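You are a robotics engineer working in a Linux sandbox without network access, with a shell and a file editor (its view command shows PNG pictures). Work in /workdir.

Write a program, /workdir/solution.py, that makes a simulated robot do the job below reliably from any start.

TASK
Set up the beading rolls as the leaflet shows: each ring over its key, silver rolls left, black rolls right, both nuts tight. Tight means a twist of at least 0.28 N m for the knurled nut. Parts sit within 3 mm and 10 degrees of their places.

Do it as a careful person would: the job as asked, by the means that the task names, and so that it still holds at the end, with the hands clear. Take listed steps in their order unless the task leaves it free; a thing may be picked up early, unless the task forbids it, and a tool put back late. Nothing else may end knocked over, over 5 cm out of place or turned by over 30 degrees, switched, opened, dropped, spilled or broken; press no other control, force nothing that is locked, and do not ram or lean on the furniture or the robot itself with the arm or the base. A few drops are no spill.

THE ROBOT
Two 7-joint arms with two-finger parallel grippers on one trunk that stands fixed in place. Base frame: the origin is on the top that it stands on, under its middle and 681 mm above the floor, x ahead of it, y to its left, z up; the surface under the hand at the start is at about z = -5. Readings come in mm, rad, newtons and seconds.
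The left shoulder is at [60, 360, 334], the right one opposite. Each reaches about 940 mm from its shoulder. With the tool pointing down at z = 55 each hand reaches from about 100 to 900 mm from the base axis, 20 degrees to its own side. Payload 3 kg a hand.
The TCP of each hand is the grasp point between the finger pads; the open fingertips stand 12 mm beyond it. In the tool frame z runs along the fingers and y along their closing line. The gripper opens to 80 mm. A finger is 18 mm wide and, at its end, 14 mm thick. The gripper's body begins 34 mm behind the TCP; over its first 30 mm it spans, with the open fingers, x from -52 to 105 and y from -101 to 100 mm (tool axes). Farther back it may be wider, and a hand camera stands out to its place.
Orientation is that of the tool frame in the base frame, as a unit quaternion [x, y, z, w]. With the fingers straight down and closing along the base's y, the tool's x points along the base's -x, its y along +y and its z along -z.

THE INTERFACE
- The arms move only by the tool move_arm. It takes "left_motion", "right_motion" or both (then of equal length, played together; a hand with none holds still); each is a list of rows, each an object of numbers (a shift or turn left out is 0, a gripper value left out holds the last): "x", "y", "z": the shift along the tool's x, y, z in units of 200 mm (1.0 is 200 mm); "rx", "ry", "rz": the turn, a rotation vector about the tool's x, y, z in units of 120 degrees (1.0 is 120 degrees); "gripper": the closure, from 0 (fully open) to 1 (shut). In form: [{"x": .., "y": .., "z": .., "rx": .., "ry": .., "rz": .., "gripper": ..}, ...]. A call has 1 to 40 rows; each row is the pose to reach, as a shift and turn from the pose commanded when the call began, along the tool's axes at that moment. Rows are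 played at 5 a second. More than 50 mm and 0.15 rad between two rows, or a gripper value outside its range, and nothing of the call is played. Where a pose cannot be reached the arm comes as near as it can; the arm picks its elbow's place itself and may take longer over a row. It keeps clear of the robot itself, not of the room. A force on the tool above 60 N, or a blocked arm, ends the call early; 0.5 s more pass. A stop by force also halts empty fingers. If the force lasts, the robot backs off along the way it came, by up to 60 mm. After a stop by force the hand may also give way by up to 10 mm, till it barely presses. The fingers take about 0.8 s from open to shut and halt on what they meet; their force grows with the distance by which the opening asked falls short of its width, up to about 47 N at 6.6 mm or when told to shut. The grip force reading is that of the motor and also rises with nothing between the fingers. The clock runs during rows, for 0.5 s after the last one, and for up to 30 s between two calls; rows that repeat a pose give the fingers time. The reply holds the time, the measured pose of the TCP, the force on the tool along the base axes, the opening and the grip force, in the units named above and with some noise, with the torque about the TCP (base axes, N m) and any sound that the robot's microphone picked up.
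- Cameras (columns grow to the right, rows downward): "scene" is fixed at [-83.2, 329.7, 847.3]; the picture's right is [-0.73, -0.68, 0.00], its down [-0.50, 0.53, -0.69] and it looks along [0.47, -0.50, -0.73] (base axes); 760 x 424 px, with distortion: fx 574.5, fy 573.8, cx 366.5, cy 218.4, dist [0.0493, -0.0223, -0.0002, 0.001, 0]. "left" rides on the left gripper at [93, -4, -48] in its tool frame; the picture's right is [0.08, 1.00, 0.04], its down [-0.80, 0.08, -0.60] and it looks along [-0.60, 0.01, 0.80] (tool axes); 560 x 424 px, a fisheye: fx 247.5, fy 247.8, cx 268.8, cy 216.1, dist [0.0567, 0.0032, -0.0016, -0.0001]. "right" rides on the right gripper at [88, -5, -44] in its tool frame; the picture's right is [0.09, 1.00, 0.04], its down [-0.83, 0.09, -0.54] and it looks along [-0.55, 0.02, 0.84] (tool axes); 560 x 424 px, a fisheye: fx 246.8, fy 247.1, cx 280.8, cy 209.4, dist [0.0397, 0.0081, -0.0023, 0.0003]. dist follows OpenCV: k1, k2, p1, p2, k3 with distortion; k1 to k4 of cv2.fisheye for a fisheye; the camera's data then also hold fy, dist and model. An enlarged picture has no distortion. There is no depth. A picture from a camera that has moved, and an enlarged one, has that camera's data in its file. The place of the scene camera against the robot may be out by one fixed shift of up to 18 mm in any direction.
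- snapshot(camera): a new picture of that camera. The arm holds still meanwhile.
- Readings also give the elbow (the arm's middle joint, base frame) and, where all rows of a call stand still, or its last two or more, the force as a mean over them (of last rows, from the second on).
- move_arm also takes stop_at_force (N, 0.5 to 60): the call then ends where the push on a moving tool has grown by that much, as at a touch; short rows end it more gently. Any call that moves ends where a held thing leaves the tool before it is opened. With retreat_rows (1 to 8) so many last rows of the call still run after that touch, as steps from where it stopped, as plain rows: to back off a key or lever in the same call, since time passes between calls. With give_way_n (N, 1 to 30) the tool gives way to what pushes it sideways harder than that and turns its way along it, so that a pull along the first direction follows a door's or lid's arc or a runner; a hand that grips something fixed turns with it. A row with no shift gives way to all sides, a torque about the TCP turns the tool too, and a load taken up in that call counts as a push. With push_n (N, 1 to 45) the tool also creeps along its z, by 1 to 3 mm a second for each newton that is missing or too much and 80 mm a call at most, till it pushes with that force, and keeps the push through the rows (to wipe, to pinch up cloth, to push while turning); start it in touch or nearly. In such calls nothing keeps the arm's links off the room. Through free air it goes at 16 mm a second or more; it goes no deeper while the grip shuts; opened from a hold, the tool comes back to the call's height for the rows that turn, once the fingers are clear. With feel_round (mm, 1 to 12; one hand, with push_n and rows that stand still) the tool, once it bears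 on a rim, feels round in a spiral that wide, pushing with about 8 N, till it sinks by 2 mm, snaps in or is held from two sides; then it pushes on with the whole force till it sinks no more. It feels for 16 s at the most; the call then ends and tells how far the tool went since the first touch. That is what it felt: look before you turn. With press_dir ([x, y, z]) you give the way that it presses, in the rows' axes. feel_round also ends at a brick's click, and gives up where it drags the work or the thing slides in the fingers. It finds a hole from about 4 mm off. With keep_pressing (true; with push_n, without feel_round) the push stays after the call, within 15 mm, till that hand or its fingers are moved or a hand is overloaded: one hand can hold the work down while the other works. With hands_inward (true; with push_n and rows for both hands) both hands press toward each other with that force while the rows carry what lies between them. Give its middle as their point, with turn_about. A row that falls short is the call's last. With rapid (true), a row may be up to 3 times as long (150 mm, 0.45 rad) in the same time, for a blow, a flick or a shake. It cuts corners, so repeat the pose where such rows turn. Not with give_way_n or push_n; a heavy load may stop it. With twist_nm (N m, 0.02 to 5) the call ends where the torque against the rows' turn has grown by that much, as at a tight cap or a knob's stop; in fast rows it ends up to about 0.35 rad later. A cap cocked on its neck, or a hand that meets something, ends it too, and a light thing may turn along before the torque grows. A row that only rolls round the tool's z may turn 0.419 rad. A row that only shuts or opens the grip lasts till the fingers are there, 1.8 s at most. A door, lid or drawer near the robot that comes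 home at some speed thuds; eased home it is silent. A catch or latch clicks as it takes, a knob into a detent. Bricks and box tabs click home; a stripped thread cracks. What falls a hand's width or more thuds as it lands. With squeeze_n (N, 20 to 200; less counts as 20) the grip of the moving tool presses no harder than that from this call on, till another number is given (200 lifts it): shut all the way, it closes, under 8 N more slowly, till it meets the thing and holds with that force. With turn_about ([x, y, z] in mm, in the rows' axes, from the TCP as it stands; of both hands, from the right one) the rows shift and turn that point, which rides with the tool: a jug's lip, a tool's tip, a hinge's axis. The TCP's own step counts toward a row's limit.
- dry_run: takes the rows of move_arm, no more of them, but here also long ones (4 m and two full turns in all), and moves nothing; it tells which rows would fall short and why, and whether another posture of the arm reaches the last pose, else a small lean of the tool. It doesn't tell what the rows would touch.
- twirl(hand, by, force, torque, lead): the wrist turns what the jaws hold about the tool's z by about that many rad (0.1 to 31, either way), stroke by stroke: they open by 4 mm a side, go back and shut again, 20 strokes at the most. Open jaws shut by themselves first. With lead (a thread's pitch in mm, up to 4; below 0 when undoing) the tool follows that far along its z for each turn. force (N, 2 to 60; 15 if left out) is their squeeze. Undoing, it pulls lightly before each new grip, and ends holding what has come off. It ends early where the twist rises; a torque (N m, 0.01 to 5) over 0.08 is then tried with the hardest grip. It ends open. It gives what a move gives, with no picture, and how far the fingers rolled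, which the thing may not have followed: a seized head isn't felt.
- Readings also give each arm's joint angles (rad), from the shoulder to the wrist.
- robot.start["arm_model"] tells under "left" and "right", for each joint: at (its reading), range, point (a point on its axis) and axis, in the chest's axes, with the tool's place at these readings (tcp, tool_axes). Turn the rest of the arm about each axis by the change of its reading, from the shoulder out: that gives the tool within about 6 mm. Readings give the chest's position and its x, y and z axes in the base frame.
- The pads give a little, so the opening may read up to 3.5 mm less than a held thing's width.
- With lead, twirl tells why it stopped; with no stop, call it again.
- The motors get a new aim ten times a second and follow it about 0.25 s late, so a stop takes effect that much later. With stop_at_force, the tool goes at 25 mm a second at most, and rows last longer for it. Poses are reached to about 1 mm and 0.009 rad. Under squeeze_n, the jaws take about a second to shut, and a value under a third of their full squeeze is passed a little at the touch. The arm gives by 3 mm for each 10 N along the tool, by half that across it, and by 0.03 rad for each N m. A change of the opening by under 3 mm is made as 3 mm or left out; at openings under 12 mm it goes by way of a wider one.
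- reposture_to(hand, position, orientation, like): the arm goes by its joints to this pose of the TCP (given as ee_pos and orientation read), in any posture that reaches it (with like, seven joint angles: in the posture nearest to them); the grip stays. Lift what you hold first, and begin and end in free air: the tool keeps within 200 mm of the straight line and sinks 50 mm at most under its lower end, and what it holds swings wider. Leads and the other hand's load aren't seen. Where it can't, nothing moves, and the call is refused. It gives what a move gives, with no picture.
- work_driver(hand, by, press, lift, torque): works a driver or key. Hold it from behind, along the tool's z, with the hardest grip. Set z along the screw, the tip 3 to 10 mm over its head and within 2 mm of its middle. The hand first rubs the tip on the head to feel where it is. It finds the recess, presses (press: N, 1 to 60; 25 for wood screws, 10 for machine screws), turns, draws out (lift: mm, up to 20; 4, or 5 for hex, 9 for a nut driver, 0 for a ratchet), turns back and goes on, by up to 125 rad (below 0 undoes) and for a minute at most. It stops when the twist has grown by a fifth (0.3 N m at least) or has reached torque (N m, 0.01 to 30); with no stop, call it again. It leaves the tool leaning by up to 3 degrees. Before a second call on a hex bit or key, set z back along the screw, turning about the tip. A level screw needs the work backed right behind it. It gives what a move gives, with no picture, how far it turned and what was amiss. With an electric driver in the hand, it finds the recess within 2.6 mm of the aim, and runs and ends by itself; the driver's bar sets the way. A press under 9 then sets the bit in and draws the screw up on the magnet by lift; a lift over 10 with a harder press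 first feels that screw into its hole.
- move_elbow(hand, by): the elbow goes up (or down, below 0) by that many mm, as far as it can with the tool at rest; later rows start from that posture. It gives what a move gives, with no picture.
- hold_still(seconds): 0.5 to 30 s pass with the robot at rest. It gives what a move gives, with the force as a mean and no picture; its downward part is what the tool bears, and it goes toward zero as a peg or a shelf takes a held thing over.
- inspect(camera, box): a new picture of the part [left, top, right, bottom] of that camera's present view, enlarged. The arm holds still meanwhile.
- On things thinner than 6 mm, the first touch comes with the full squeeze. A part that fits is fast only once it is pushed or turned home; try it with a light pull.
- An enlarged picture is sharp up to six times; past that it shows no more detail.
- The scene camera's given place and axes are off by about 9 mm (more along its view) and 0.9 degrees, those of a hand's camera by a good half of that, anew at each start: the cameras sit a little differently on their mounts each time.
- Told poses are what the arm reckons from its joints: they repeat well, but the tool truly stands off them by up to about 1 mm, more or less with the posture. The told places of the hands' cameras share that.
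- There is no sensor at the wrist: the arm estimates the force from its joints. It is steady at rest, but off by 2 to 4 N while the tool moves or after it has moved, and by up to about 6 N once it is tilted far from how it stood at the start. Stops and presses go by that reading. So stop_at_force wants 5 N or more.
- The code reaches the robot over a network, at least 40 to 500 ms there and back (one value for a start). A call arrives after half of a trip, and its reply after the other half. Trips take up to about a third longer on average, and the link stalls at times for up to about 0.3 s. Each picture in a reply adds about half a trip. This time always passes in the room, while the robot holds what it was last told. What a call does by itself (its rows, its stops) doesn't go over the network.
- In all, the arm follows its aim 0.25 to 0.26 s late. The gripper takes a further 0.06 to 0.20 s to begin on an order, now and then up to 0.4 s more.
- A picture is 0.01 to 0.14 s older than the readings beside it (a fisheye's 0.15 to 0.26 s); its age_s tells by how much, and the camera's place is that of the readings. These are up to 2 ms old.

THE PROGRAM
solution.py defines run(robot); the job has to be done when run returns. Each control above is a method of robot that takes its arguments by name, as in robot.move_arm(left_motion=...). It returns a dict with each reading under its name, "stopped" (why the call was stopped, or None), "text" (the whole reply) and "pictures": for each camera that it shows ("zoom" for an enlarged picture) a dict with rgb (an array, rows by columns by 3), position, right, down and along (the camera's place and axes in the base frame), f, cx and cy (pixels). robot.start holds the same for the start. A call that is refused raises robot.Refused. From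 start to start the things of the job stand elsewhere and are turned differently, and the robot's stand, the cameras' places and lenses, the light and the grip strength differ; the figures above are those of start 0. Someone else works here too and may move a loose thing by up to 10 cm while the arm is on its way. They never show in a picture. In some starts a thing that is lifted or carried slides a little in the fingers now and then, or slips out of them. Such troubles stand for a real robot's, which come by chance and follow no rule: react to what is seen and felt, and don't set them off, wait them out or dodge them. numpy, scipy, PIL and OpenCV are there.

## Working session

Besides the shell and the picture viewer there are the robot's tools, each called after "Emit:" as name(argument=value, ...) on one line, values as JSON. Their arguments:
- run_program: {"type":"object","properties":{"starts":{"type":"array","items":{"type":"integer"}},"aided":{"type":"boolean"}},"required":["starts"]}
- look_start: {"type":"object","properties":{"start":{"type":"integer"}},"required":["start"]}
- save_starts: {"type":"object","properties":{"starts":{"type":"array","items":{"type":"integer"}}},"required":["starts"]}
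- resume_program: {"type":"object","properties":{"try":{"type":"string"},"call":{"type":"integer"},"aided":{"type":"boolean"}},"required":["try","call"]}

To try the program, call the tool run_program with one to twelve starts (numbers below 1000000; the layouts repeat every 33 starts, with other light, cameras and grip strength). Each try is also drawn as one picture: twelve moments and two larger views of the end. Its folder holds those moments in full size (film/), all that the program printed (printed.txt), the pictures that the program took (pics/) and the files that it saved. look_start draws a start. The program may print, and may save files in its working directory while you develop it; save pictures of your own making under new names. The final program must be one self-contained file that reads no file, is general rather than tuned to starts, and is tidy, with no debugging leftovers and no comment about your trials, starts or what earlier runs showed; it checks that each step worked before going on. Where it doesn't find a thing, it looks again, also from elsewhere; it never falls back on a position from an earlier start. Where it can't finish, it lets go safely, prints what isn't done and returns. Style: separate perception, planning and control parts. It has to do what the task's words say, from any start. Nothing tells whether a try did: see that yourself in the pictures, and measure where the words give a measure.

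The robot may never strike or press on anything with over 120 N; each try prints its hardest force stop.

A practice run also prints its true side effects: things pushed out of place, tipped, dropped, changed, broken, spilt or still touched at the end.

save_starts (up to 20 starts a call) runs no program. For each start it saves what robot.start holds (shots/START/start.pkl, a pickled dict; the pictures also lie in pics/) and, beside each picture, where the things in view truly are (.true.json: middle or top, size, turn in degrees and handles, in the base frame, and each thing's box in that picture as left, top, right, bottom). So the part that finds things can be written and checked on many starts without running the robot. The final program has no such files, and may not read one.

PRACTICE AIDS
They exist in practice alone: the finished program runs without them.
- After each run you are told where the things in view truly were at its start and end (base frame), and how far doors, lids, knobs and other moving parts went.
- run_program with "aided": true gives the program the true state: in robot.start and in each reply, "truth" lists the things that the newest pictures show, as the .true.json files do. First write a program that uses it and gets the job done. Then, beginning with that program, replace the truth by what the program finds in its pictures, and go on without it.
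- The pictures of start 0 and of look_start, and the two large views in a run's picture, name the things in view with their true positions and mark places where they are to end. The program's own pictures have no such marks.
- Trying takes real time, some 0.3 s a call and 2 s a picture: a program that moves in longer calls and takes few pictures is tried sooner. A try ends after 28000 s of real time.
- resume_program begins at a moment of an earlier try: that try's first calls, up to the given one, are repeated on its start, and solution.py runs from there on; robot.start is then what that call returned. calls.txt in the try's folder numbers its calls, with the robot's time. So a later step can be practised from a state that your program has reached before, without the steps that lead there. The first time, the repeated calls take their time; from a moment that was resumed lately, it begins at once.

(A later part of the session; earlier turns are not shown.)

```bash
cd /workdir && cat src/24_fixture.py src/26_parts.py
```

```text
# ======================================================================================
# Perception: the base with its shafts, and the calibration of the hand cameras
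# ======================================================================================

LEFT, RIGHT = 1, -1


@dataclass
class Fixture:
    """The bolted base. Its frame lies on the plate's top, with x away from the robot; the keys face -x.

    The kit comes in several sizes: `scale` multiplies its nominal widths and `stretch` its heights.
    """
    pose: Pose
    scale: float = 1.0
    stretch: float = 1.0

    PLATE_HALF, PLATE_HEIGHT = (65.0, 100.0), 21.0
    BOLT = (50.0, 85.0, 5.0)
    SHAFT_X, PIN_X, HALF_SPAN = 10.0, -46.0, 36.0
    SHAFT_RADIUS, THREAD_RADIUS, TIP_RADIUS, PIN_TIP_RADIUS = 10.0, 6.0, 5.0, 2.9
    PIN_TOP, SHOULDER, SHAFT_TOP = 18.3, 108.0, 145.0

    @property
    def sizes(self):
        return np.array([self.scale, self.scale, self.stretch])

    @property
    def bench_z(self):
        return self.pose.p[2] - self.PLATE_HEIGHT * self.stretch

    @property
    def plate(self):
        return Solid(self.pose.p[:2], self.point(*self.BOLT)[2], 0, self.scale * np.array(self.PLATE_HALF), self.pose.yaw)

    def solids(self):
        posts = [(self.SHAFT_X, self.SHOULDER + 3, self.SHAFT_RADIUS + 2), (self.SHAFT_X, self.SHAFT_TOP, self.THREAD_RADIUS),
                 (self.PIN_X, self.PIN_TOP, 4)]
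        tops = [(self.point(x, side * self.HALF_SPAN, z), radius) for x, z, radius in posts for side in (LEFT, RIGHT)]
        return [self.plate] + [Solid(top[:2], top[2], radius * self.scale) for top, radius in tops]

    def point(self, *nominal):
        return self.pose.apply(self.sizes * nominal)

    def shaft(self, side, height):
        return self.point(self.SHAFT_X, side * self.HALF_SPAN, height)

    def landmarks(self):
        """The four bolt heads, the two pin tops, the two shoulders and the two shaft tops."""
        marks = [np.multiply(self.BOLT, (i, j, 1)) for i in (-1, 1) for j in (-1, 1)]
        for x, z in ((self.PIN_X, self.PIN_TOP), (self.SHAFT_X, self.SHOULDER), (self.SHAFT_X, self.SHAFT_TOP)):
            marks += [(x, side * self.HALF_SPAN, z) for side in (LEFT, RIGHT)]
        return self.pose.apply(self.sizes * marks)

    def landmark_outline(self, index, eye):
        """The circle round a landmark other than a bolt, as far as it shows from `eye`."""
        centre = self.landmarks()[index]
        radius = (self.PIN_TIP_RADIUS, self.SHAFT_RADIUS, self.TIP_RADIUS)[(index - 4) // 2]
        angles = full_turn(32)
        if radius == self.SHAFT_RADIUS:
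            angles = np.arctan2(*(eye - centre)[1::-1]) + np.linspace(-2.2, 2.2, 32)
        return arc_outline(radius * self.scale, centre[2], angles, centre)

    def shaft_hides(self, points, eye):
        """Which points lie behind a bare shaft as seen from `eye`."""
        hidden = np.zeros(len(points), bool)
        for side in (LEFT, RIGHT):
            axis = segment(self.shaft(side, 0), self.shaft(side, self.SHAFT_TOP), 30)
            apart = np.linalg.norm(np.cross(axis - points[:, None], unit(eye - points)[:, None]), axis=-1).min(1)
            beside = np.linalg.norm((points - axis[0])[:, :2], axis=1) > 5
            hidden |= beside & (apart < 19 * self.scale)
        return hidden


def find_plate(views, palette):
    """A first guess of the base: the one wide blue patch at about the plate's height."""
    pitch = 3.0
    grid = bench_grid((60, 720), (-900, 560), 15, pitch)
    blue, _ = mean_over_views(views, [palette.shares(v)["blue"] for v in views], grid)
    filled = ndimage.binary_fill_holes(ndimage.binary_closing(blue > 0.55, iterations=2))
    depth = ndimage.distance_transform_edt(filled) * pitch
    if depth.max() < 45:
        return None
    labels, _ = ndimage.label(ndimage.distance_transform_edt(depth < 30) * pitch <= 30)
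    patch = grid[labels == labels.flat[depth.argmax()]][:, :2]
    centre, sides, angle = cv2.minAreaRect(patch.astype(np.float32))
    scale = np.clip(sum(sides) / (2 * sum(Fixture.PLATE_HALF)), 0.85, 1.2)
    return Fixture(Pose((*centre, 15), rot_z(wrap(angle * DEG + (sides[0] > sides[1]) * np.pi / 2, np.pi))), scale)


def sight_bolts(view, palette, fixture, within):
    """The pixels at which bolt heads show as islands in the blue, by landmark index."""
    sightings = {}
    for index, bolt in enumerate(fixture.landmarks()[:4]):
        grid = bench_grid((-40, 40), (-40, 40), 0, 0.5) + bolt
        blue = view.sample(palette.shares(view)["blue"] * open_pixels(view), view.project(grid))
        labels, count = ndimage.label(ndimage.binary_opening(blue < 0.5, iterations=3))
        for label in range(1, count + 1):
            island = grid[labels == label]
            spread = np.linalg.norm(island - island.mean(0), axis=1).max() / fixture.scale
            roundness = len(island) / 4 / (np.pi * (spread * fixture.scale) ** 2)
            if 6 < spread < 12.5 and roundness > 0.68 and np.linalg.norm(island.mean(0) - bolt) < within:
                sightings[index] = view.project(island.mean(0))
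    return sightings


def sight_landmarks(edges, fixture, within):
    """The pixels at which the landmarks' outlines show, by landmark index."""
    view, sightings = edges.view, {}
    marks = fixture.landmarks()
    for index in np.flatnonzero(~fixture.shaft_hides(marks, view.pose.p)):
        outlines = [fixture.landmark_outline(index, view.pose.p)] if index >= 4 else [
            placed(hexagon_outline(8.0 * fixture.scale), Pose(marks[index], fixture.pose.R @ rot_z(turn)))
            for turn in np.arange(0, 60, 10) * DEG]
        if edges.visible(outlines[0]).all():
            reach = np.ceil(within * view.pixels_per_mm(marks[index]))
            shift, support = max((edges.best_shift(outline, reach) for outline in outlines), key=lambda s: s[1])
            if support > 0.35 and np.abs(shift).max() < reach:
                sightings[index] = view.project(marks[index]) + shift
    return sightings


def hexagon_outline(radius):
    corners = circle(radius, 0, full_turn(6))
    return np.concatenate([line_outline(corners[i - 1], corners[i], 4, 0.2) for i in range(6)])


def adjust_bundle(fixture, views, sightings):
    """Fits the base, and the corrections of the cameras, to the sightings. Returns it with the misses in pixels."""
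    cameras = list(dict.fromkeys(view.camera for view in views))
    seen = [(view, list(s), np.array(list(s.values()))) for view, s in zip(views, sightings) if s]
    start = np.r_[fixture.pose.p, fixture.pose.yaw, fixture.scale, fixture.stretch]
    doubt = np.r_[30, 30, 30, 0.3, 0.2, 0.2, np.tile([5, 5, 5, 0.01, 0.01, 0.01], len(cameras)),
                  np.full(3 * len(seen), 0.4)]

    def unpack(trial):
        change = trial * doubt
        base = start + change[:6]
        for i, camera in enumerate(cameras, 1):
            camera.correction = Pose(change[6 * i:6 * i + 3], from_rotvec(change[6 * i + 3:6 * i + 6]))
        return Fixture(Pose(base[:3], rot_z(base[3])), *base[4:]), change[6 + 6 * len(cameras):].reshape(-1, 3)

    def misses(trial):
        model, arm_errors = unpack(trial)
        marks = model.landmarks()
        return np.concatenate([view.project(marks[indices] + error) - pixels
                               for (view, indices, pixels), error in zip(seen, arm_errors)])

    best = least_squares(lambda trial: np.r_[misses(trial).ravel() / 0.3, trial], np.zeros(len(doubt)),
                         loss="soft_l1", f_scale=2.0, x_scale="jac", max_nfev=40).x
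    log('bundle', len(seen), 'views', len(misses(best)), 'marks, miss', np.percentile(np.linalg.norm(misses(best), axis=1), [50, 90, 100]), 'arm', unpack(best)[1].std(0), (best * doubt)[6:18] * np.tile([1, 1, 1, 57, 57, 57], 2)) #dev
    return unpack(best)[0], np.linalg.norm(misses(best), axis=1)


def calibrate(fixture, views, palette):
    """Locates and measures the base from views of it, and corrects the cameras that took them."""
    sightings = [sight_bolts(view, palette, fixture, 25) for view in views]
    if sum(len(s) >= 2 for s in sightings) < 4:
        raise Trouble("the bolts of the base do not show")
    fixture, _ = adjust_bundle(fixture, views, sightings)
    edge_sets = [Edges(view) for view in views]

    def support(model):
        return sum(edges.best_shift(model.landmark_outline(index, edges.view.pose.p), 3)[1]
                   for edges in edge_sets if edges.view.pixels_per_mm(model.pose.p) > 1.1 for index in range(6, 10))

    bolt_top = fixture.point(0, 0, Fixture.BOLT[2])
    fixture = max((Fixture(Pose(bolt_top - stretch * Fixture.BOLT[2] * UP, fixture.pose.R), fixture.scale, stretch)
                   for stretch in np.arange(0.78, 1.26, 0.015)), key=support)
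    for within in (3.0, 1.5):
        fixture, misses = adjust_bundle(fixture, views, [sight_landmarks(e, fixture, within) for e in edge_sets])
    if len(misses) < 30 or np.median(misses) > 1:
        raise Trouble("the base does not look as expected")
    for view in views:
        view.camera.doubt, view.open = 1.5, None
    return fixture


# ======================================================================================
# Perception: the loose parts
# ======================================================================================

@dataclass(frozen=True)
class Kind:
    """What a part looks like. Its flat top face reaches from `bore` to `face`, with a chamfer beyond both.

    Round parts have one bore; bars have two, `half_span` from their middle.
    """
    name: str
    colour: str
    height: float
    radius: float
    face: float
    bore: float
    chamfer: float = 0.0
    keyway: tuple = None
    half_length: float = 0.0
    half_span: float = 0.0

    def sized(self, fixture):
        s = fixture.scale
        return Kind(self.name, self.colour, self.height * fixture.stretch, self.radius * s, self.face * s,
                    self.bore * s, self.chamfer * s, self.keyway and (self.keyway[0] * s, self.keyway[1] * s),
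                    self.half_length * s, self.half_span * s)

    @property
    def is_bar(self):
        return self.half_length > 0

    @property
    def family(self):
        """Kinds that differ in their height alone share a family."""
        return self.name.split()[1]

    @property
    def from_afar(self):
        """The kind as it shows where the two edges of a chamfer blur into one."""
        return replace(self, face=self.face + 0.6 * self.chamfer, bore=self.bore - 0.7 * self.chamfer, chamfer=0.0)

    def hull(self, margin):
        """Points round the part, this far outside it."""
        rim = replace(self, face=self.radius + margin, half_length=self.half_length and self.half_length + margin)
        top = rim.rim_outline(24)[:, 0]
        return np.concatenate([top, top - self.height * UP])

    def rim_outline(self, count):
        """The outer edge of the top face. A part's frame lies on that face, x toward the keyway or along the bar."""
        if not self.is_bar:
            return arc_outline(self.face, 0, full_turn(count))
        corners = np.array([(1, 1, 0), (-1, 1, 0), (-1, -1, 0), (1, -1, 0)]) * [self.half_length, self.face, 0]
        return np.concatenate([line_outline(corners[i - 1], corners[i], count // (3 if i % 2 else 6))
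                               for i in range(4)])

    def bore_outline(self, count):
        if self.is_bar:
            return np.concatenate([arc_outline(self.bore, 0, full_turn(count // 2), (end * self.half_span, 0))
                                   for end in (1, -1)])
        gap = 0.4 if self.keyway else np.pi / count
        return arc_outline(self.bore, 0, np.linspace(gap, 2 * np.pi - gap, count))

    def face_outline(self, count):
        return np.concatenate([self.rim_outline(count), self.bore_outline(count)])

    def chamfer_outline(self, eye, count):
        """The lower edges of the chamfers, as far as they are turned toward `eye`."""
        angles = np.arctan2(eye[1], eye[0]) + np.linspace(-1.3, 1.3, count if self.keyway else 0)
        return np.concatenate([arc_outline(self.face + self.chamfer, -self.chamfer, angles),
                               arc_outline(self.bore - self.chamfer, -self.chamfer, angles + np.pi)])

    def keyway_outline(self, count):
        depth, half = self.keyway
        mouth = np.sqrt(self.bore ** 2 - half ** 2)
        corners = [(mouth, half, 0), (depth, half, 0), (depth, -half, 0), (mouth, -half, 0)]
        return np.concatenate([line_outline(a, b, count // 3, 0.2) for a, b in zip(corners, corners[1:])])


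KEYED = (11.15, 1.0, (13.3, 3.0))
LONG_SPACER = Kind("long spacer", "grey", 26, 18.0, 17.0, *KEYED)
SHORT_SPACER = Kind("short spacer", "grey", 16, 18.0, 17.0, *KEYED)
TRIPLE_RIDGED = Kind("triple ridged roll", "grey", 26, 26.0, 24.0, *KEYED)
TWIN_RIDGED = Kind("twin ridged roll", "grey", 30, 26.5, 24.0, *KEYED)
TRIPLE_GROOVED = Kind("triple grooved roll", "grey", 26, 27.5, 26.5, *KEYED)
TWIN_GROOVED = Kind("twin grooved roll", "grey", 30, 27.5, 26.5, *KEYED)
BUSH = Kind("brass bush", "brass", 16, 20.0, 19.0, *KEYED)
NUT = Kind("knurled nut", "red", 18, 18.0, 17.0, 6.9, 0.8)
BRIDGE = Kind("steady bridge", "blue", 16, 16.0, 15.95, 6.55, half_length=57.85, half_span=36.0)
GUIDE = Kind("rim guide", "orange", 30, 11.0, 11.0, 4.5, half_length=55.0, half_span=36.0)
KINDS = (LONG_SPACER, SHORT_SPACER, TRIPLE_RIDGED, TWIN_RIDGED, TRIPLE_GROOVED, TWIN_GROOVED, BUSH, NUT, BRIDGE, GUIDE)


@dataclass(eq=False)
class Part:
    kind: Kind
    pose: Pose
    quality: float = 0.0
    measured: bool = False
    set_down: bool = False

    @property
    def solid(self):
        kind, pose = self.kind, self.pose
        if kind.is_bar:
            return Solid(pose.p[:2], pose.p[2], 0, (kind.half_length, kind.radius), pose.yaw)
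        return Solid(pose.p[:2], pose.p[2], kind.radius)


def offsets(**ranges):
    """All combinations of the given values of x, y, z, rx, ry and rz, as rows of six."""
    values = [np.atleast_1d(ranges.get(name, 0.0)) for name in ("x", "y", "z", "rx", "ry", "rz")]
    return np.stack(np.meshgrid(*values, indexing="ij"), -1).reshape(-1, 6)


def about(reach, step):
    return np.arange(-np.ceil(reach / step), np.ceil(reach / step) + 1) * step


def nudged(pose, change, axes):
    return Pose(pose.p + axes @ change[:3], from_rotvec(axes @ change[3:]) @ pose.R)


def likely_poses(outline, pose, edge_sets, changes, axes=np.eye(3)):
    """Out of the poses nudged by `changes` along `axes`, distinct ones that lay an outline on edges, best first."""
    turned = from_rotvec(changes[:, 3:] @ axes.T) @ pose.R
    trials = np.einsum("nij,mkj->nmki", turned, outline)
    trials[:, :, 0] += (pose.p + changes[:, :3] @ axes.T)[:, None]
    scores = np.zeros(len(changes))
    for edges in edge_sets:
        pixels = edges.view.project(trials[:, :, 0])
        scores += (edges.support(trials) * edges.view.sample(open_pixels(edges.view), pixels)).mean(1)
    while scores.max() >= 0:
        best = scores.argmax()
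        yield nudged(pose, changes[best], axes)
        scores[np.linalg.norm(pixels - pixels[best], axis=-1).mean(1) < 1.5 * edges.view.pixels_per_mm(pose.p)] = -1


def search_outline(*search):
    return next(likely_poses(*search))


def fit_pose(outline, pose, edge_sets, doubt, reaches, axes=np.eye(3)):
    """Refines a pose along those `axes` that have a doubt. Returns it with the outline's support in each view."""
    free = np.eye(6)[np.flatnonzero(doubt)]
    change, borne = fit_outline(edge_sets, lambda c, _: placed(outline, nudged(pose, c @ free, axes)),
                                np.zeros(len(free)), free @ doubt, reaches)
    return nudged(pose, change @ free, axes), borne


def turn_to_keyway(kind, pose, edge_sets):
    """The ring's pose turned to where its face is broken by the keyway, and how clearly that place stands out."""
    turns = full_turn(180)
    depth, half = kind.keyway
    notch = np.array([(x, y, 0) for x in np.linspace(kind.bore + 0.9, depth - 0.5, 3) for y in about(0.7 * half, 0.35 * half)])
    notches = pose.apply(np.einsum("nij,mj->nmi", rot_z(turns), notch))
    outlines = placed(np.einsum("nij,mkj->nmki", rot_z(turns), kind.keyway_outline(12)), pose)
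    score = np.zeros(len(turns))
    for edges in edge_sets:
        view = edges.view
        shade = np.log(view.sample(view.rgb, view.project(notches)).mean((1, 2)) + 12)
        usual = ndimage.median_filter(shade, 61, mode="wrap")
        evidence = np.clip(usual - shade, -0.1, 0.8) + 0.6 * edges.support(outlines).mean(1)
        score += evidence * seen_in(view, notches).all(1) * min(view.pixels_per_mm(pose.p), 3)
    best = score.argmax()
    rival = score[np.abs(wrap(turns - turns[best])) > 0.6].max()
    return Pose(pose.p, pose.R @ rot_z(turns[best])), 1 - rival / max(score[best], 1e-6)


def locate(kind, pose, edge_sets, reach, rise=3.0):
    """Fits a part that stands upright within `reach` of a pose, its top within about `rise` of that height."""
    sharpness = max(edges.view.pixels_per_mm(pose.p) for edges in edge_sets)
    step = max(1.5 / sharpness, reach / 9)
    changes = offsets(x=about(reach, step), y=about(reach, step), rz=about(0.08, 0.02) if kind.is_bar else 0.0)
    pose = search_outline(kind.from_afar.face_outline(24), pose, edge_sets, changes)
    plain = kind.from_afar.face_outline(48)
    wide = max(2.5, 1.2 * sharpness)
    pose, borne = fit_pose(plain, pose, edge_sets, np.array([4, 4, rise, 0, 0, 0.1 * kind.is_bar]), (wide, 0.7 * wide, 2))
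    if kind.keyway:
        pose, _ = turn_to_keyway(kind, pose, edge_sets)
        pose, _ = fit_pose(kind.keyway_outline(15), pose, edge_sets, np.array([0, 0, 0, 0, 0, 0.1]), (2,))
    support = [np.sqrt(np.nan_to_num(b[:48], nan=0.2).mean() * np.nan_to_num(b[48:], nan=0.2).mean()) for b in borne]
    return Part(kind, pose, float(np.mean(sorted(support)[-2:])))


def bar_spots(kind, share, grid, pitch):
    labels, count = ndimage.label(ndimage.binary_fill_holes(share > 0.4))
    for label in range(1, count + 1):
        patch = grid[labels == label]
        if 0.45 < len(patch) * pitch ** 2 / (4 * kind.half_length * kind.radius) < 3:
            centre, sides, angle = cv2.minAreaRect(patch[:, :2].astype(np.float32))
            if max(sides) > 1.3 * kind.half_length:
                yield Pose((*centre, patch[0, 2]), rot_z(angle * DEG + (sides[0] < sides[1]) * np.pi / 2))


def ring_spots(kind, share, grid, pitch):
    kernels = [ring_kernel(a / pitch, b / pitch) for a, b in ((kind.bore, kind.face), (kind.radius + 3, kind.radius + 10))]
    score = cv2.filter2D(share, -1, kernels[0]) - cv2.filter2D(share, -1, kernels[1])
    peaks = (score == ndimage.maximum_filter(score, int(2 * kind.radius / pitch))) & (score > 0.22)
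    return [Pose(point) for point in grid[peaks]]


class PartFinder:
    """Finds the parts that stand on the bench in a set of views."""

    PITCH = 3.0

    def __init__(self, views, palette, fixture):
        self.views, self.palette, self.fixture = views, palette, fixture
        self.edges = {}

    def face_share(self, view, name, kind, pose):
        """The middle value of a colour image over the top face."""
        if kind.is_bar:
            face = segment((-0.6 * kind.half_span, 0, 0), (0.6 * kind.half_span, 0, 0), 16)
        else:
            face = circle((kind.bore + 2 * kind.face) / 3, 0, full_turn(16))
        return float(np.median(view.sample(self.palette.shares(view)[name], view.project(pose.apply(face)))))

    def mat_round(self, view, kind, pose):
        pixels = view.project(pose.apply(kind.hull(8)[:24]))
        return float(view.sample(self.palette.shares(view)["mat"], pixels).mean())

    def clear_views(self, kind, pose):
        """The best few views that show the kind's colour at a pose, with mat round it."""
        views = [view for view in self.views if seen_in(view, pose.p, 0.8 * kind.face * view.pixels_per_mm(pose.p))
                 and self.face_share(view, kind.colour, kind, pose) > 0.4 and self.mat_round(view, kind, pose) > 0.3]
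        return sorted(views, key=lambda v: -v.pixels_per_mm(pose.p) * unit(v.pose.p - pose.p)[2] ** 3)[:5]

    def spots(self, kinds, x_range, y_range):
        """Each kind with the places where a patch of its colour and size shows at the height of its top."""
        for colour, height in dict.fromkeys((kind.colour, kind.height) for kind in kinds):
            grid = bench_grid(x_range, y_range, self.fixture.bench_z + height, self.PITCH)
            share, _ = mean_over_views(self.views, [self.palette.shares(v)[colour] for v in self.views], grid)
            share *= self.fixture.plate.distance_in_plan(grid) > 4
            for kind in (k for k in kinds if (k.colour, k.height) == (colour, height)):
                for spot in (bar_spots if kind.is_bar else ring_spots)(kind, share, grid, self.PITCH):
                    yield kind, spot

    def examine(self, kind, spot):
        views = self.clear_views(kind, spot)
        if not views:
            return None
        edge_sets = [self.edges.get(view) or self.edges.setdefault(view, Edges(view)) for view in views]
        part = locate(kind, spot, edge_sets, 7)
        rise = part.pose.p[2] - spot.p[2]
        lightness = np.median([self.face_share(view, "lightness", kind, part.pose) for view in views])
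        part.info = (round(part.quality, 2), round(float(rise), 1), round(float(lightness), 2), len(views)) #dev
        part.quality *= 1 - min((rise / 20) ** 2, 1)
        if kind.family in ("ridged", "grooved"):
            part.quality *= 1 - 0.5 * abs(ramp(lightness, 0.8, 1.15) - (kind.family == "ridged"))
        part.pose = part.pose.raised(-rise)
        return part

    def find(self, kinds, x_range, y_range):
        """All that looks like a part of these kinds within the ranges, the clearest first."""
        parts = filter(None, (self.examine(*spot) for spot in self.spots(kinds, x_range, y_range)))
        found = []
        for part in sorted(parts, key=lambda p: -p.quality):
            if part.quality > 0.35 and all(other.solid.distance_in_plan(part.pose.p) > 8 for other in found):
                found.append(part)
        return found
```

```bash
cd /workdir && cat src/28_closeup.py src/30_room.py src/40_planner.py
```

```text
# ======================================================================================
# Perception: close-ups of a part on the bench, in the hand and in its seat
# ======================================================================================

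CLEAR_FIT = 0.3  # a close fit with less quality than this has not found the part


class CloseUp:
    """A near view, with its edges at three widths, in which parts are fitted to a fraction of a millimetre."""

    def __init__(self, view, point):
        self.view = view
        self.sharpness = view.pixels_per_mm(point)
        self.coarse, self.medium, self.fine = ([Edges(view, max(width * self.sharpness, least))]
                                               for width, least in ((0.5, 1.5), (0.25, 1.0), (0.17, 1.0)))
        self.reaches = np.maximum(np.array([0.7, 0.45, 0.3]) * self.sharpness, 2)
        ahead = unit(point - view.pose.p)
        across = unit(np.cross(view.pose.R[:, 1], ahead))
        self.sight_axes = np.array([across, np.cross(ahead, across), ahead]).T

    def outline(self, kind, pose, count=36):
        return np.concatenate([kind.face_outline(count), kind.chamfer_outline(pose.local(self.view.pose.p), count // 4)])

    def refine(self, kind, pose, doubt, axes=np.eye(3)):
        pose, (borne,) = fit_pose(self.outline(kind, pose, 72), pose, self.fine, np.array(doubt), self.reaches, axes)
        rim, bore = np.nan_to_num(borne[:144], nan=CLEAR_FIT).reshape(2, -1).mean(1)
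        return Part(kind, pose, float(np.sqrt(rim * bore)))

    def best_of(self, parts):
        """The clearest of several fits, turned to its keyway."""
        part = max(itertools.islice(parts, 4), key=lambda p: p.quality)
        if part.kind.keyway:
            notch = part.kind.keyway_outline(24)
            pose, clearness = turn_to_keyway(part.kind, part.pose, self.fine)
            pose = search_outline(notch, pose, self.fine, offsets(rz=about(8, 0.5) * DEG), pose.R)
            part.pose, _ = fit_pose(notch, pose, self.fine, np.array([0, 0, 0, 0, 0, 0.05]), self.reaches[-1:], pose.R)
            part.quality *= 0.4 + 0.6 * ramp(clearness, 0.05, 0.25)
            part.info = clearness #dev
        return part

    def standing(self, kind, guess, reach):
        """The part that stands upright within `reach` of a pose."""
        def polish(pose):
            changes = offsets(x=about(1.05, 0.35), y=about(1.05, 0.35), z=about(4, 2))
            pose = search_outline(outline, pose, self.medium, changes, self.sight_axes)
            if kind.is_bar:
                pose = search_outline(outline, pose, self.medium, offsets(y=about(2, 0.4), rz=about(0.06, 0.007)), pose.R)
            return self.refine(kind, pose, (3, 3, 3, 0, 0, 0.05 * kind.is_bar))

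        outline = self.outline(kind, guess)
        spread = offsets(x=about(reach, 1), y=about(reach, 1), z=about(5, 5))
        return self.best_of(map(polish, likely_poses(outline, guess, self.coarse, spread, self.sight_axes)))

    def held(self, kind, grip):
        """The part in the fingers, which may have slid and swung between them since it had this grip."""
        def polish(pose):
            changes = offsets(x=about(1, 0.5), y=about(0.8, 0.4), z=about(0.7, 0.35), ry=about(swing, swing / 2))
            pose = search_outline(outline, pose, self.medium, changes, tool.R)
            return self.refine(kind, pose @ grip.inverse(), (3, 1, 3, 0.02, 0.1, 0.02 * kind.is_bar), tool.R)

        tool, swing = self.view.tool, 1.2 / max(kind.radius, kind.half_length)
        outline = placed(self.outline(kind, tool @ grip.inverse()), grip.inverse())
        for slide, tilt in ((2, swing), (8, 0.3)):
            spread = offsets(x=about(slide, 1.3), z=about(slide, 1) + slide // 3, ry=about(tilt, swing))
            part = self.best_of(map(polish, likely_poses(outline[::2], tool, self.coarse, spread, tool.R)))
            if part.quality > 1.5 * CLEAR_FIT:
                break
        return part

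    def seated(self, kind, seat_pose):
        """The part that sits on its shaft or pins, at about the height of its seat."""
        outline = self.outline(kind, seat_pose)
        spread = offsets(x=about(1.2, 0.6), y=about(1.2, 0.6), z=about(8, 0.7) + 4)
        return self.best_of(self.refine(kind, pose, (0.5, 0.5, 3, 0, 0, 0.01 * kind.is_bar))
                            for pose in likely_poses(outline, seat_pose, self.medium, spread))

    def tip_shift(self, centre, radius):
        """How far the flat tip of a shaft or pin shows beside where it was thought; None if it does not show."""
        outline, pose = arc_outline(radius, 0, full_turn(40)), Pose(centre)
        pose = search_outline(outline, pose, self.medium, offsets(x=about(2.7, 0.3), y=about(2.7, 0.3)))
        pose, (borne,) = fit_pose(outline, pose, self.fine, np.array([1, 1, 0, 0, 0, 0]), self.reaches[1:])
        log('tip', pose.p - centre, np.nan_to_num(borne).mean()) #dev
        return pose.p - centre if np.nan_to_num(borne).mean() > CLEAR_FIT else None

# ======================================================================================
# Perception: what stands in the way
# ======================================================================================

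class Room:
    """The bench, its walls and the things on it.

    The base and the parts are solids. Other things are not told apart: all space up to their
    greatest height counts as taken until a camera has seen the mat through it.
    """

    CELL = 8.0
    LOW, HIGH = np.array([-72.0, -1104.0, 0.0]), np.array([960.0, 720.0, 320.0])

    def __init__(self, shoulders):
        steps = [np.arange(low, high, self.CELL, dtype=np.float32) for low, high in zip(self.LOW, self.HIGH)]
        self.cells = np.stack(np.meshgrid(*steps, indexing="ij"), -1)
        self.unseen = np.ones(self.cells.shape[:3], bool)
        self.sights = {}
        self.mounts = [mount_solid(shoulder) for shoulder in shoulders]
        self.fixed, self.mounted, self.loose = [], [], []
        self.bench_z = 0.0
        self.walls = [(np.array([1.0, 0, 0]), 720.0), (np.array([0, -1.0, 0]), 560.0)]
        self.excused_below = np.zeros(self.cells.shape[:2])
        self.excused_below[self.cells[:, :, 0, 0] < 20] = np.inf
        for solid in self.mounts + MAST_SOLIDS:
            self.excuse(solid, 60, np.inf)
        self.update()

    def excuse(self, solid, margin, headroom):
        """Notes that what hides the mat round a solid is that solid itself."""
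        near = solid.distance_in_plan(self.cells[:, :, 0]) < margin
        self.excused_below[near] = np.maximum(self.excused_below[near], solid.top + headroom)

    def add_fixture(self, fixture):
        self.bench_z = fixture.bench_z
        self.fixed = fixture.solids()
        self.excuse(fixture.plate, 12, np.inf)
        self.excuse(fixture.plate, 32, 40)

    def carve(self, view, palette):
        """Frees the cells through which a view shows the mat or a part that stands on it."""
        mat = cv2.medianBlur((palette.shares(view)["mat"] > 0.5).astype(np.uint8), 5)
        for part in self.loose:
            corners = part.pose.apply(part.kind.hull(4))
            if (view.pose.local(corners)[:, 2] > 50).all():
                cv2.fillConvexPoly(mat, cv2.convexHull(view.project(corners).round().astype(np.int32)), 1)
        mat[open_pixels(view) < 0.5] = 0
        mat[[0, -1]] = mat[:, [0, -1]] = 0
        inside = cv2.distanceTransform(mat, cv2.DIST_L2, 3) / view.lens.focal[0]

        def shows_mat(points):
            local = view.pose.local(points)
            return view.sample(inside, view.lens.pixels(local)) * local[..., 2] > 0.6 * self.CELL

        self.unseen[self.unseen] = ~shows_mat(self.cells[self.unseen])
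        ground = self.cells[:, :, 0]
        steepness = unit(view.pose.p - ground)[..., 2] * seen_in(view, ground, 8)
        self.sights[tuple(view.told.p)] = steepness.astype(np.float32), shows_mat(ground)

    def forget_views(self):
        self.unseen[:], self.sights = True, {}

    def find_walls(self, yaw):
        """Puts walls along the far and the right edge of the mat as far as it has been seen."""
        mat = ndimage.binary_opening(np.any([shown for _, shown in self.sights.values()], 0), iterations=2)
        labels, _ = ndimage.label(ndimage.binary_dilation(mat, iterations=6))
        points = self.cells[:, :, 0][mat & (labels == np.bincount(labels[mat]).argmax())]
        self.walls = [(normal, (points @ normal).max() + self.CELL) for normal in (rot_z(yaw)[:, 0], -rot_z(yaw)[:, 1])]

    def update(self):
        """Works out the distance to the taken cells: those that rise from where the mat is covered."""
        covered = np.ones(self.cells.shape[:2], bool)
        if self.sights:
            steepness, shown = (np.array(stack) for stack in zip(*self.sights.values()))
            among_steepest = steepness >= np.maximum(np.sort(steepness, 0)[-3:][0], 0.85 * steepness.max(0))
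            covered = ndimage.binary_dilation((among_steepest & ~shown).any(0), iterations=2)
        for part in self.loose:
            self.excuse(part.solid, 22, 30)
        taken = self.unseen & covered[..., None] & (self.cells[..., 2] >= self.excused_below[..., None])
        for level in range(4, taken.shape[2]):
            taken[:, :, level] &= ndimage.binary_dilation(taken[:, :, level - 2:level].any(2))
        self.heights = np.where(taken, self.cells[..., 2], -1).max(2)
        levels = np.arange(self.cells.shape[2] + 16) * self.CELL
        self.field = ndimage.distance_transform_edt(levels > self.heights[..., None]).astype(np.float32) * self.CELL

    def distance_to_walls(self, points):
        return np.min([offset - points @ normal for normal, offset in self.walls], 0)

    def distance(self, points, ignore=()):
        """The distance from each point to the nearest thing, leaving out the parts in `ignore`."""
        index = np.moveaxis((points - self.LOW) / self.CELL, -1, 0)
        beyond = np.maximum(np.maximum(self.LOW - points, points - self.HIGH), 0).max(-1)
        gap = np.maximum(ndimage.map_coordinates(self.field, index, order=1, mode="nearest"), beyond)
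        gap = np.minimum(gap, self.distance_to_walls(points))
        if BENCH not in ignore:
            gap = np.minimum(gap, points[..., 2] - self.bench_z)
        solids = self.mounts + self.fixed + [part.solid for part in self.mounted + self.loose if part not in ignore]
        for solid in solids:
            near = (points[..., 2] < solid.top + 100) & (np.abs(points[..., :2] - solid.centre[:2]).max(-1) < solid.reach + 100)
            if near.any():
                gap[near] = np.minimum(gap[near], solid.distance(points[near]))
        return gap


BENCH = "the bench top"

# ======================================================================================
# Planning: room for the arms, and their postures
# ======================================================================================

HAND_BALLS = np.array(
    [(x, y, -46, 14) for x in (-8, 8) for y in np.linspace(-90, 90, 11)]
    + [(0, y, -78, 27) for y in np.linspace(-78, 78, 7)]
    + [(0, y, -118, 26) for y in (-78, -50, 50, 78)]
    + [(-41, y, z, 18) for y in (-10, 10) for z in (-55, -70)]
    + [(92, -2, -66, 27), (62, 0, -80, 11), (44, 0, -86, 11)]
    + [(0, 0, z, 48) for z in (-128, -160, -192, -222)], float)

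ARM_BALLS = [
    (0, "shoulder", [(0, 70, 0, 62), (0, -70, 0, 62), (0, -35, -80, 62)]),
    (2, "shoulder", [(0, 0, 115, 72), (0, 0, 195, 62), (40, 30, 260, 62)]),
    (3, "elbow", [(0, 55, 0, 58), (0, -55, 0, 58), (-60, -20, 65, 62), (-82, 0, 140, 60)]),
    (4, "wrist", [(0, 10, -190, 58), (0, 65, -130, 45), (0, 90, -65, 42), (0, 80, 0, 55)]),
    (5, "wrist", [(0, 0, 0, 55), (-45, 0, 0, 50)])]
NEAR_SHOULDER, NEAR_WRIST = slice(0, 4), slice(-4, None)

PARKED = np.array([0, -0.6, 0, 1.6, 0, 1.7, 0.0])
TRAVEL_GAP = 25.0
LEAST_SLACK = 0.03


def finger_balls(opening):
    half = opening / 2
    return np.array([(x, s * (half + out), z, r) for s in (-1, 1) for x in (-3.5, 3.5)
                     for out, z, r in ((7, 5, 7.5), (7, -5, 7.5), (16, -17, 8), (20, -28, 8))], float)


def place_balls(balls, p, R):
    """The middles of balls, given in a frame, for a batch of poses of that frame."""
    return p[..., None, :] + balls[:, :3] @ np.swapaxes(R, -1, -2)


class Planner:
    """Chooses postures that keep an arm off the room, the other arm and itself."""

    def __init__(self, arms, room, joints_of):
        self.arms = arms
        self.room = room
        self.joints_of = joints_of
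        self.resting = {hand: self.body_balls(hand, joints_of(hand)) for hand in HANDS}
        self.barred = {hand: [] for hand in HANDS}

    def arm_balls(self, hand, q):
        arm = self.arms[hand]
        axes, elbow, wrist, tcp = arm.chain(q)
        origins = {"shoulder": np.broadcast_to(arm.shoulder, elbow.shape), "elbow": elbow, "wrist": wrist}
        links = [(np.array(balls) * [1, arm.sense[0], 1, 1], origins[at], axes[i]) for i, at, balls in ARM_BALLS]
        middles = np.concatenate([place_balls(*link) for link in links], -2)
        return middles, np.concatenate([link[0][:, 3] for link in links]), tcp, axes[6]

    def body_balls(self, hand, q):
        """A few large balls that hold the whole arm with its hand."""
        hand_balls = np.array([(0, 60, -65, 65), (0, -60, -65, 65), (0, 0, -25, 55), (85, 0, -66, 38),
                               (0, 0, -140, 60), (0, 0, -215, 55)], float)
        middles, radii, tcp, axes = self.arm_balls(hand, q)
        return np.concatenate([middles, place_balls(hand_balls, tcp, axes)], -2), np.r_[radii, hand_balls[:, 3]]

    def note_resting(self, hand):
        """Notes the posture in which an arm waits while the other one works."""
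        self.resting[hand] = self.body_balls(hand, self.joints_of(hand))

    def distance_to_robot(self, hand, points):
        """The distance to the mast and to the other arm with its pedestal, less the margin that the robot keeps."""
        other = other_hand(hand)
        middles, radii = self.resting[other]
        square = (points ** 2).sum(-1)[..., None] - 2 * points @ middles.T + (middles ** 2).sum(-1)
        gaps = [(np.sqrt(np.maximum(square, 0)) - radii).min(-1) - 10]
        gaps += [solid.distance(points) - 32 for solid in pedestal_solids(self.arms[other].shoulder)]
        return np.minimum.reduce(gaps + [solid.distance(points) for solid in MAST_SOLIDS])

    def distance(self, hand, points, ignore=()):
        gap = np.minimum(self.room.distance(points, ignore), self.distance_to_robot(hand, points))
        for solid in pedestal_solids(self.arms[hand].shoulder):
            gap = np.minimum(gap, solid.distance(points) - 8)
        return gap

    def tool_gap(self, hand, p, R, balls, ignore=()):
        """The room round balls that ride with the tool, for a batch of tool poses."""
        return (self.distance(hand, place_balls(balls, p, R), ignore) - balls[:, 3]).min(-1)

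    def arm_gap(self, hand, q):
        """The room round the links of an arm, and between its hand and its shoulder."""
        middles, radii, tcp, axes = self.arm_balls(hand, q.reshape(-1, 7))
        outer = np.minimum(self.room.distance(middles[:, 4:]), self.distance_to_robot(hand, middles[:, 4:]))
        wrist = self.distance(hand, middles[:, NEAR_WRIST]) - radii[NEAR_WRIST]
        far = np.concatenate([middles[:, NEAR_WRIST], place_balls(HAND_BALLS[22:], tcp, axes)], 1)
        far_radii = np.r_[radii[NEAR_WRIST], HAND_BALLS[22:, 3]]
        own = np.linalg.norm(far[:, :, None] - middles[:, None, NEAR_SHOULDER], axis=-1)
        own = (own - far_radii[:, None] - radii[NEAR_SHOULDER]).min((1, 2))
        return np.minimum.reduce([(outer - radii[4:]).min(-1), wrist.min(-1), own + 10]).reshape(q.shape[:-1])

    def course(self, hand, q, then):
        """The postures that follow from q through the poses `then`, and the greatest strain on the way."""
        arm, stages, sound = self.arms[hand], [q], True
        for p, R in then:
            stages.append(arm.follow(stages[-1], p, R))
            sound &= (np.linalg.norm(arm.chain(stages[-1])[3] - p, axis=-1) < 1) & (np.abs(stages[-1] - stages[-2]).max(-1) < 0.6)
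        stages = np.array(stages)
        return stages, np.where(sound & (arm.slack(stages).min(0) > LEAST_SLACK), arm.strain(stages).max(0), np.inf)

    def crowding(self, hand, stages):
        gap = self.arm_gap(hand, stages).min(0)
        return np.where(gap > 8, 4 * np.exp(-np.maximum(gap, 0) / 20), np.inf)

    def posture_cost(self, hand, q, then=()):
        """How awkward postures are, with those in the poses `then` that follow; infinite if they won't do."""
        stages, strain = self.course(hand, q, then)
        return strain + self.crowding(hand, stages)

    def best_postures(self, hand, p, R, then=()):
        """For each pose the best posture from which the straight moves `then` can follow, and its cost."""
        best, cost = np.zeros((len(p), 7)), np.full(len(p), np.inf)
        q, index = self.arms[hand].postures(p, R, samples=int(np.clip(4000 / len(p), 48, 360)))
        if not len(q):
            return best, cost
        stages, strain = self.course(hand, q, [(next_p[index], next_R[index]) for next_p, next_R in then])
        for barred in self.barred[hand]:
            strain[np.abs(q - barred).max(-1) < 0.5] = np.inf
        for _ in range(12):
            order = np.flatnonzero(strain < cost[index] - 0.3)
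            if not len(order):
                break
            order = order[np.argsort(strain[order])]
            poses, first = np.unique(index[order], return_index=True)
            tried = np.full((len(p), 7), np.inf)
            tried[poses] = q[order[first]]
            each = strain[order[first]] + self.crowding(hand, stages[:, order[first]])
            better = each < cost[poses]
            best[poses[better]], cost[poses[better]] = tried[poses[better]], each[better]
            strain[np.abs(q - tried[index]).max(-1) < 0.25] = np.inf
        return best, cost

    def look_postures(self, hand, mount, eyes, target, balls, yaws=None):
        """Postures, best first with their costs, that put the camera at one of `eyes`, facing `target`."""
        yaws = np.arange(-180, 180, 20) * DEG if yaws is None else yaws
        sight = mount.R @ [0, -np.sin(SIGHT_RISE), np.cos(SIGHT_RISE)]
        upright = tool_axes(np.asarray(yaws), np.arctan2(-sight[0], sight[2]))
        p, R = [], []
        for eye in eyes:
            swing = Rotation.align_vectors([unit(np.subtract(target, eye))], [-UP])[0].as_matrix()
            R.append(swing @ upright)
            p.append(eye - R[-1] @ mount.p)
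        p, R = np.concatenate(p), np.concatenate(R)
        preference = np.repeat(np.arange(len(eyes)), len(yaws)) * 0.05
        roomy = self.tool_gap(hand, p, R, balls) > TRAVEL_GAP
        if not roomy.any():
            return []
        q, cost = self.best_postures(hand, p[roomy], R[roomy])
        cost += preference[roomy] + 0.25 * np.abs(q - self.joints_of(hand)).max(-1)
        return [(cost[i], q[i]) for i in np.argsort(cost) if np.isfinite(cost[i])]
```

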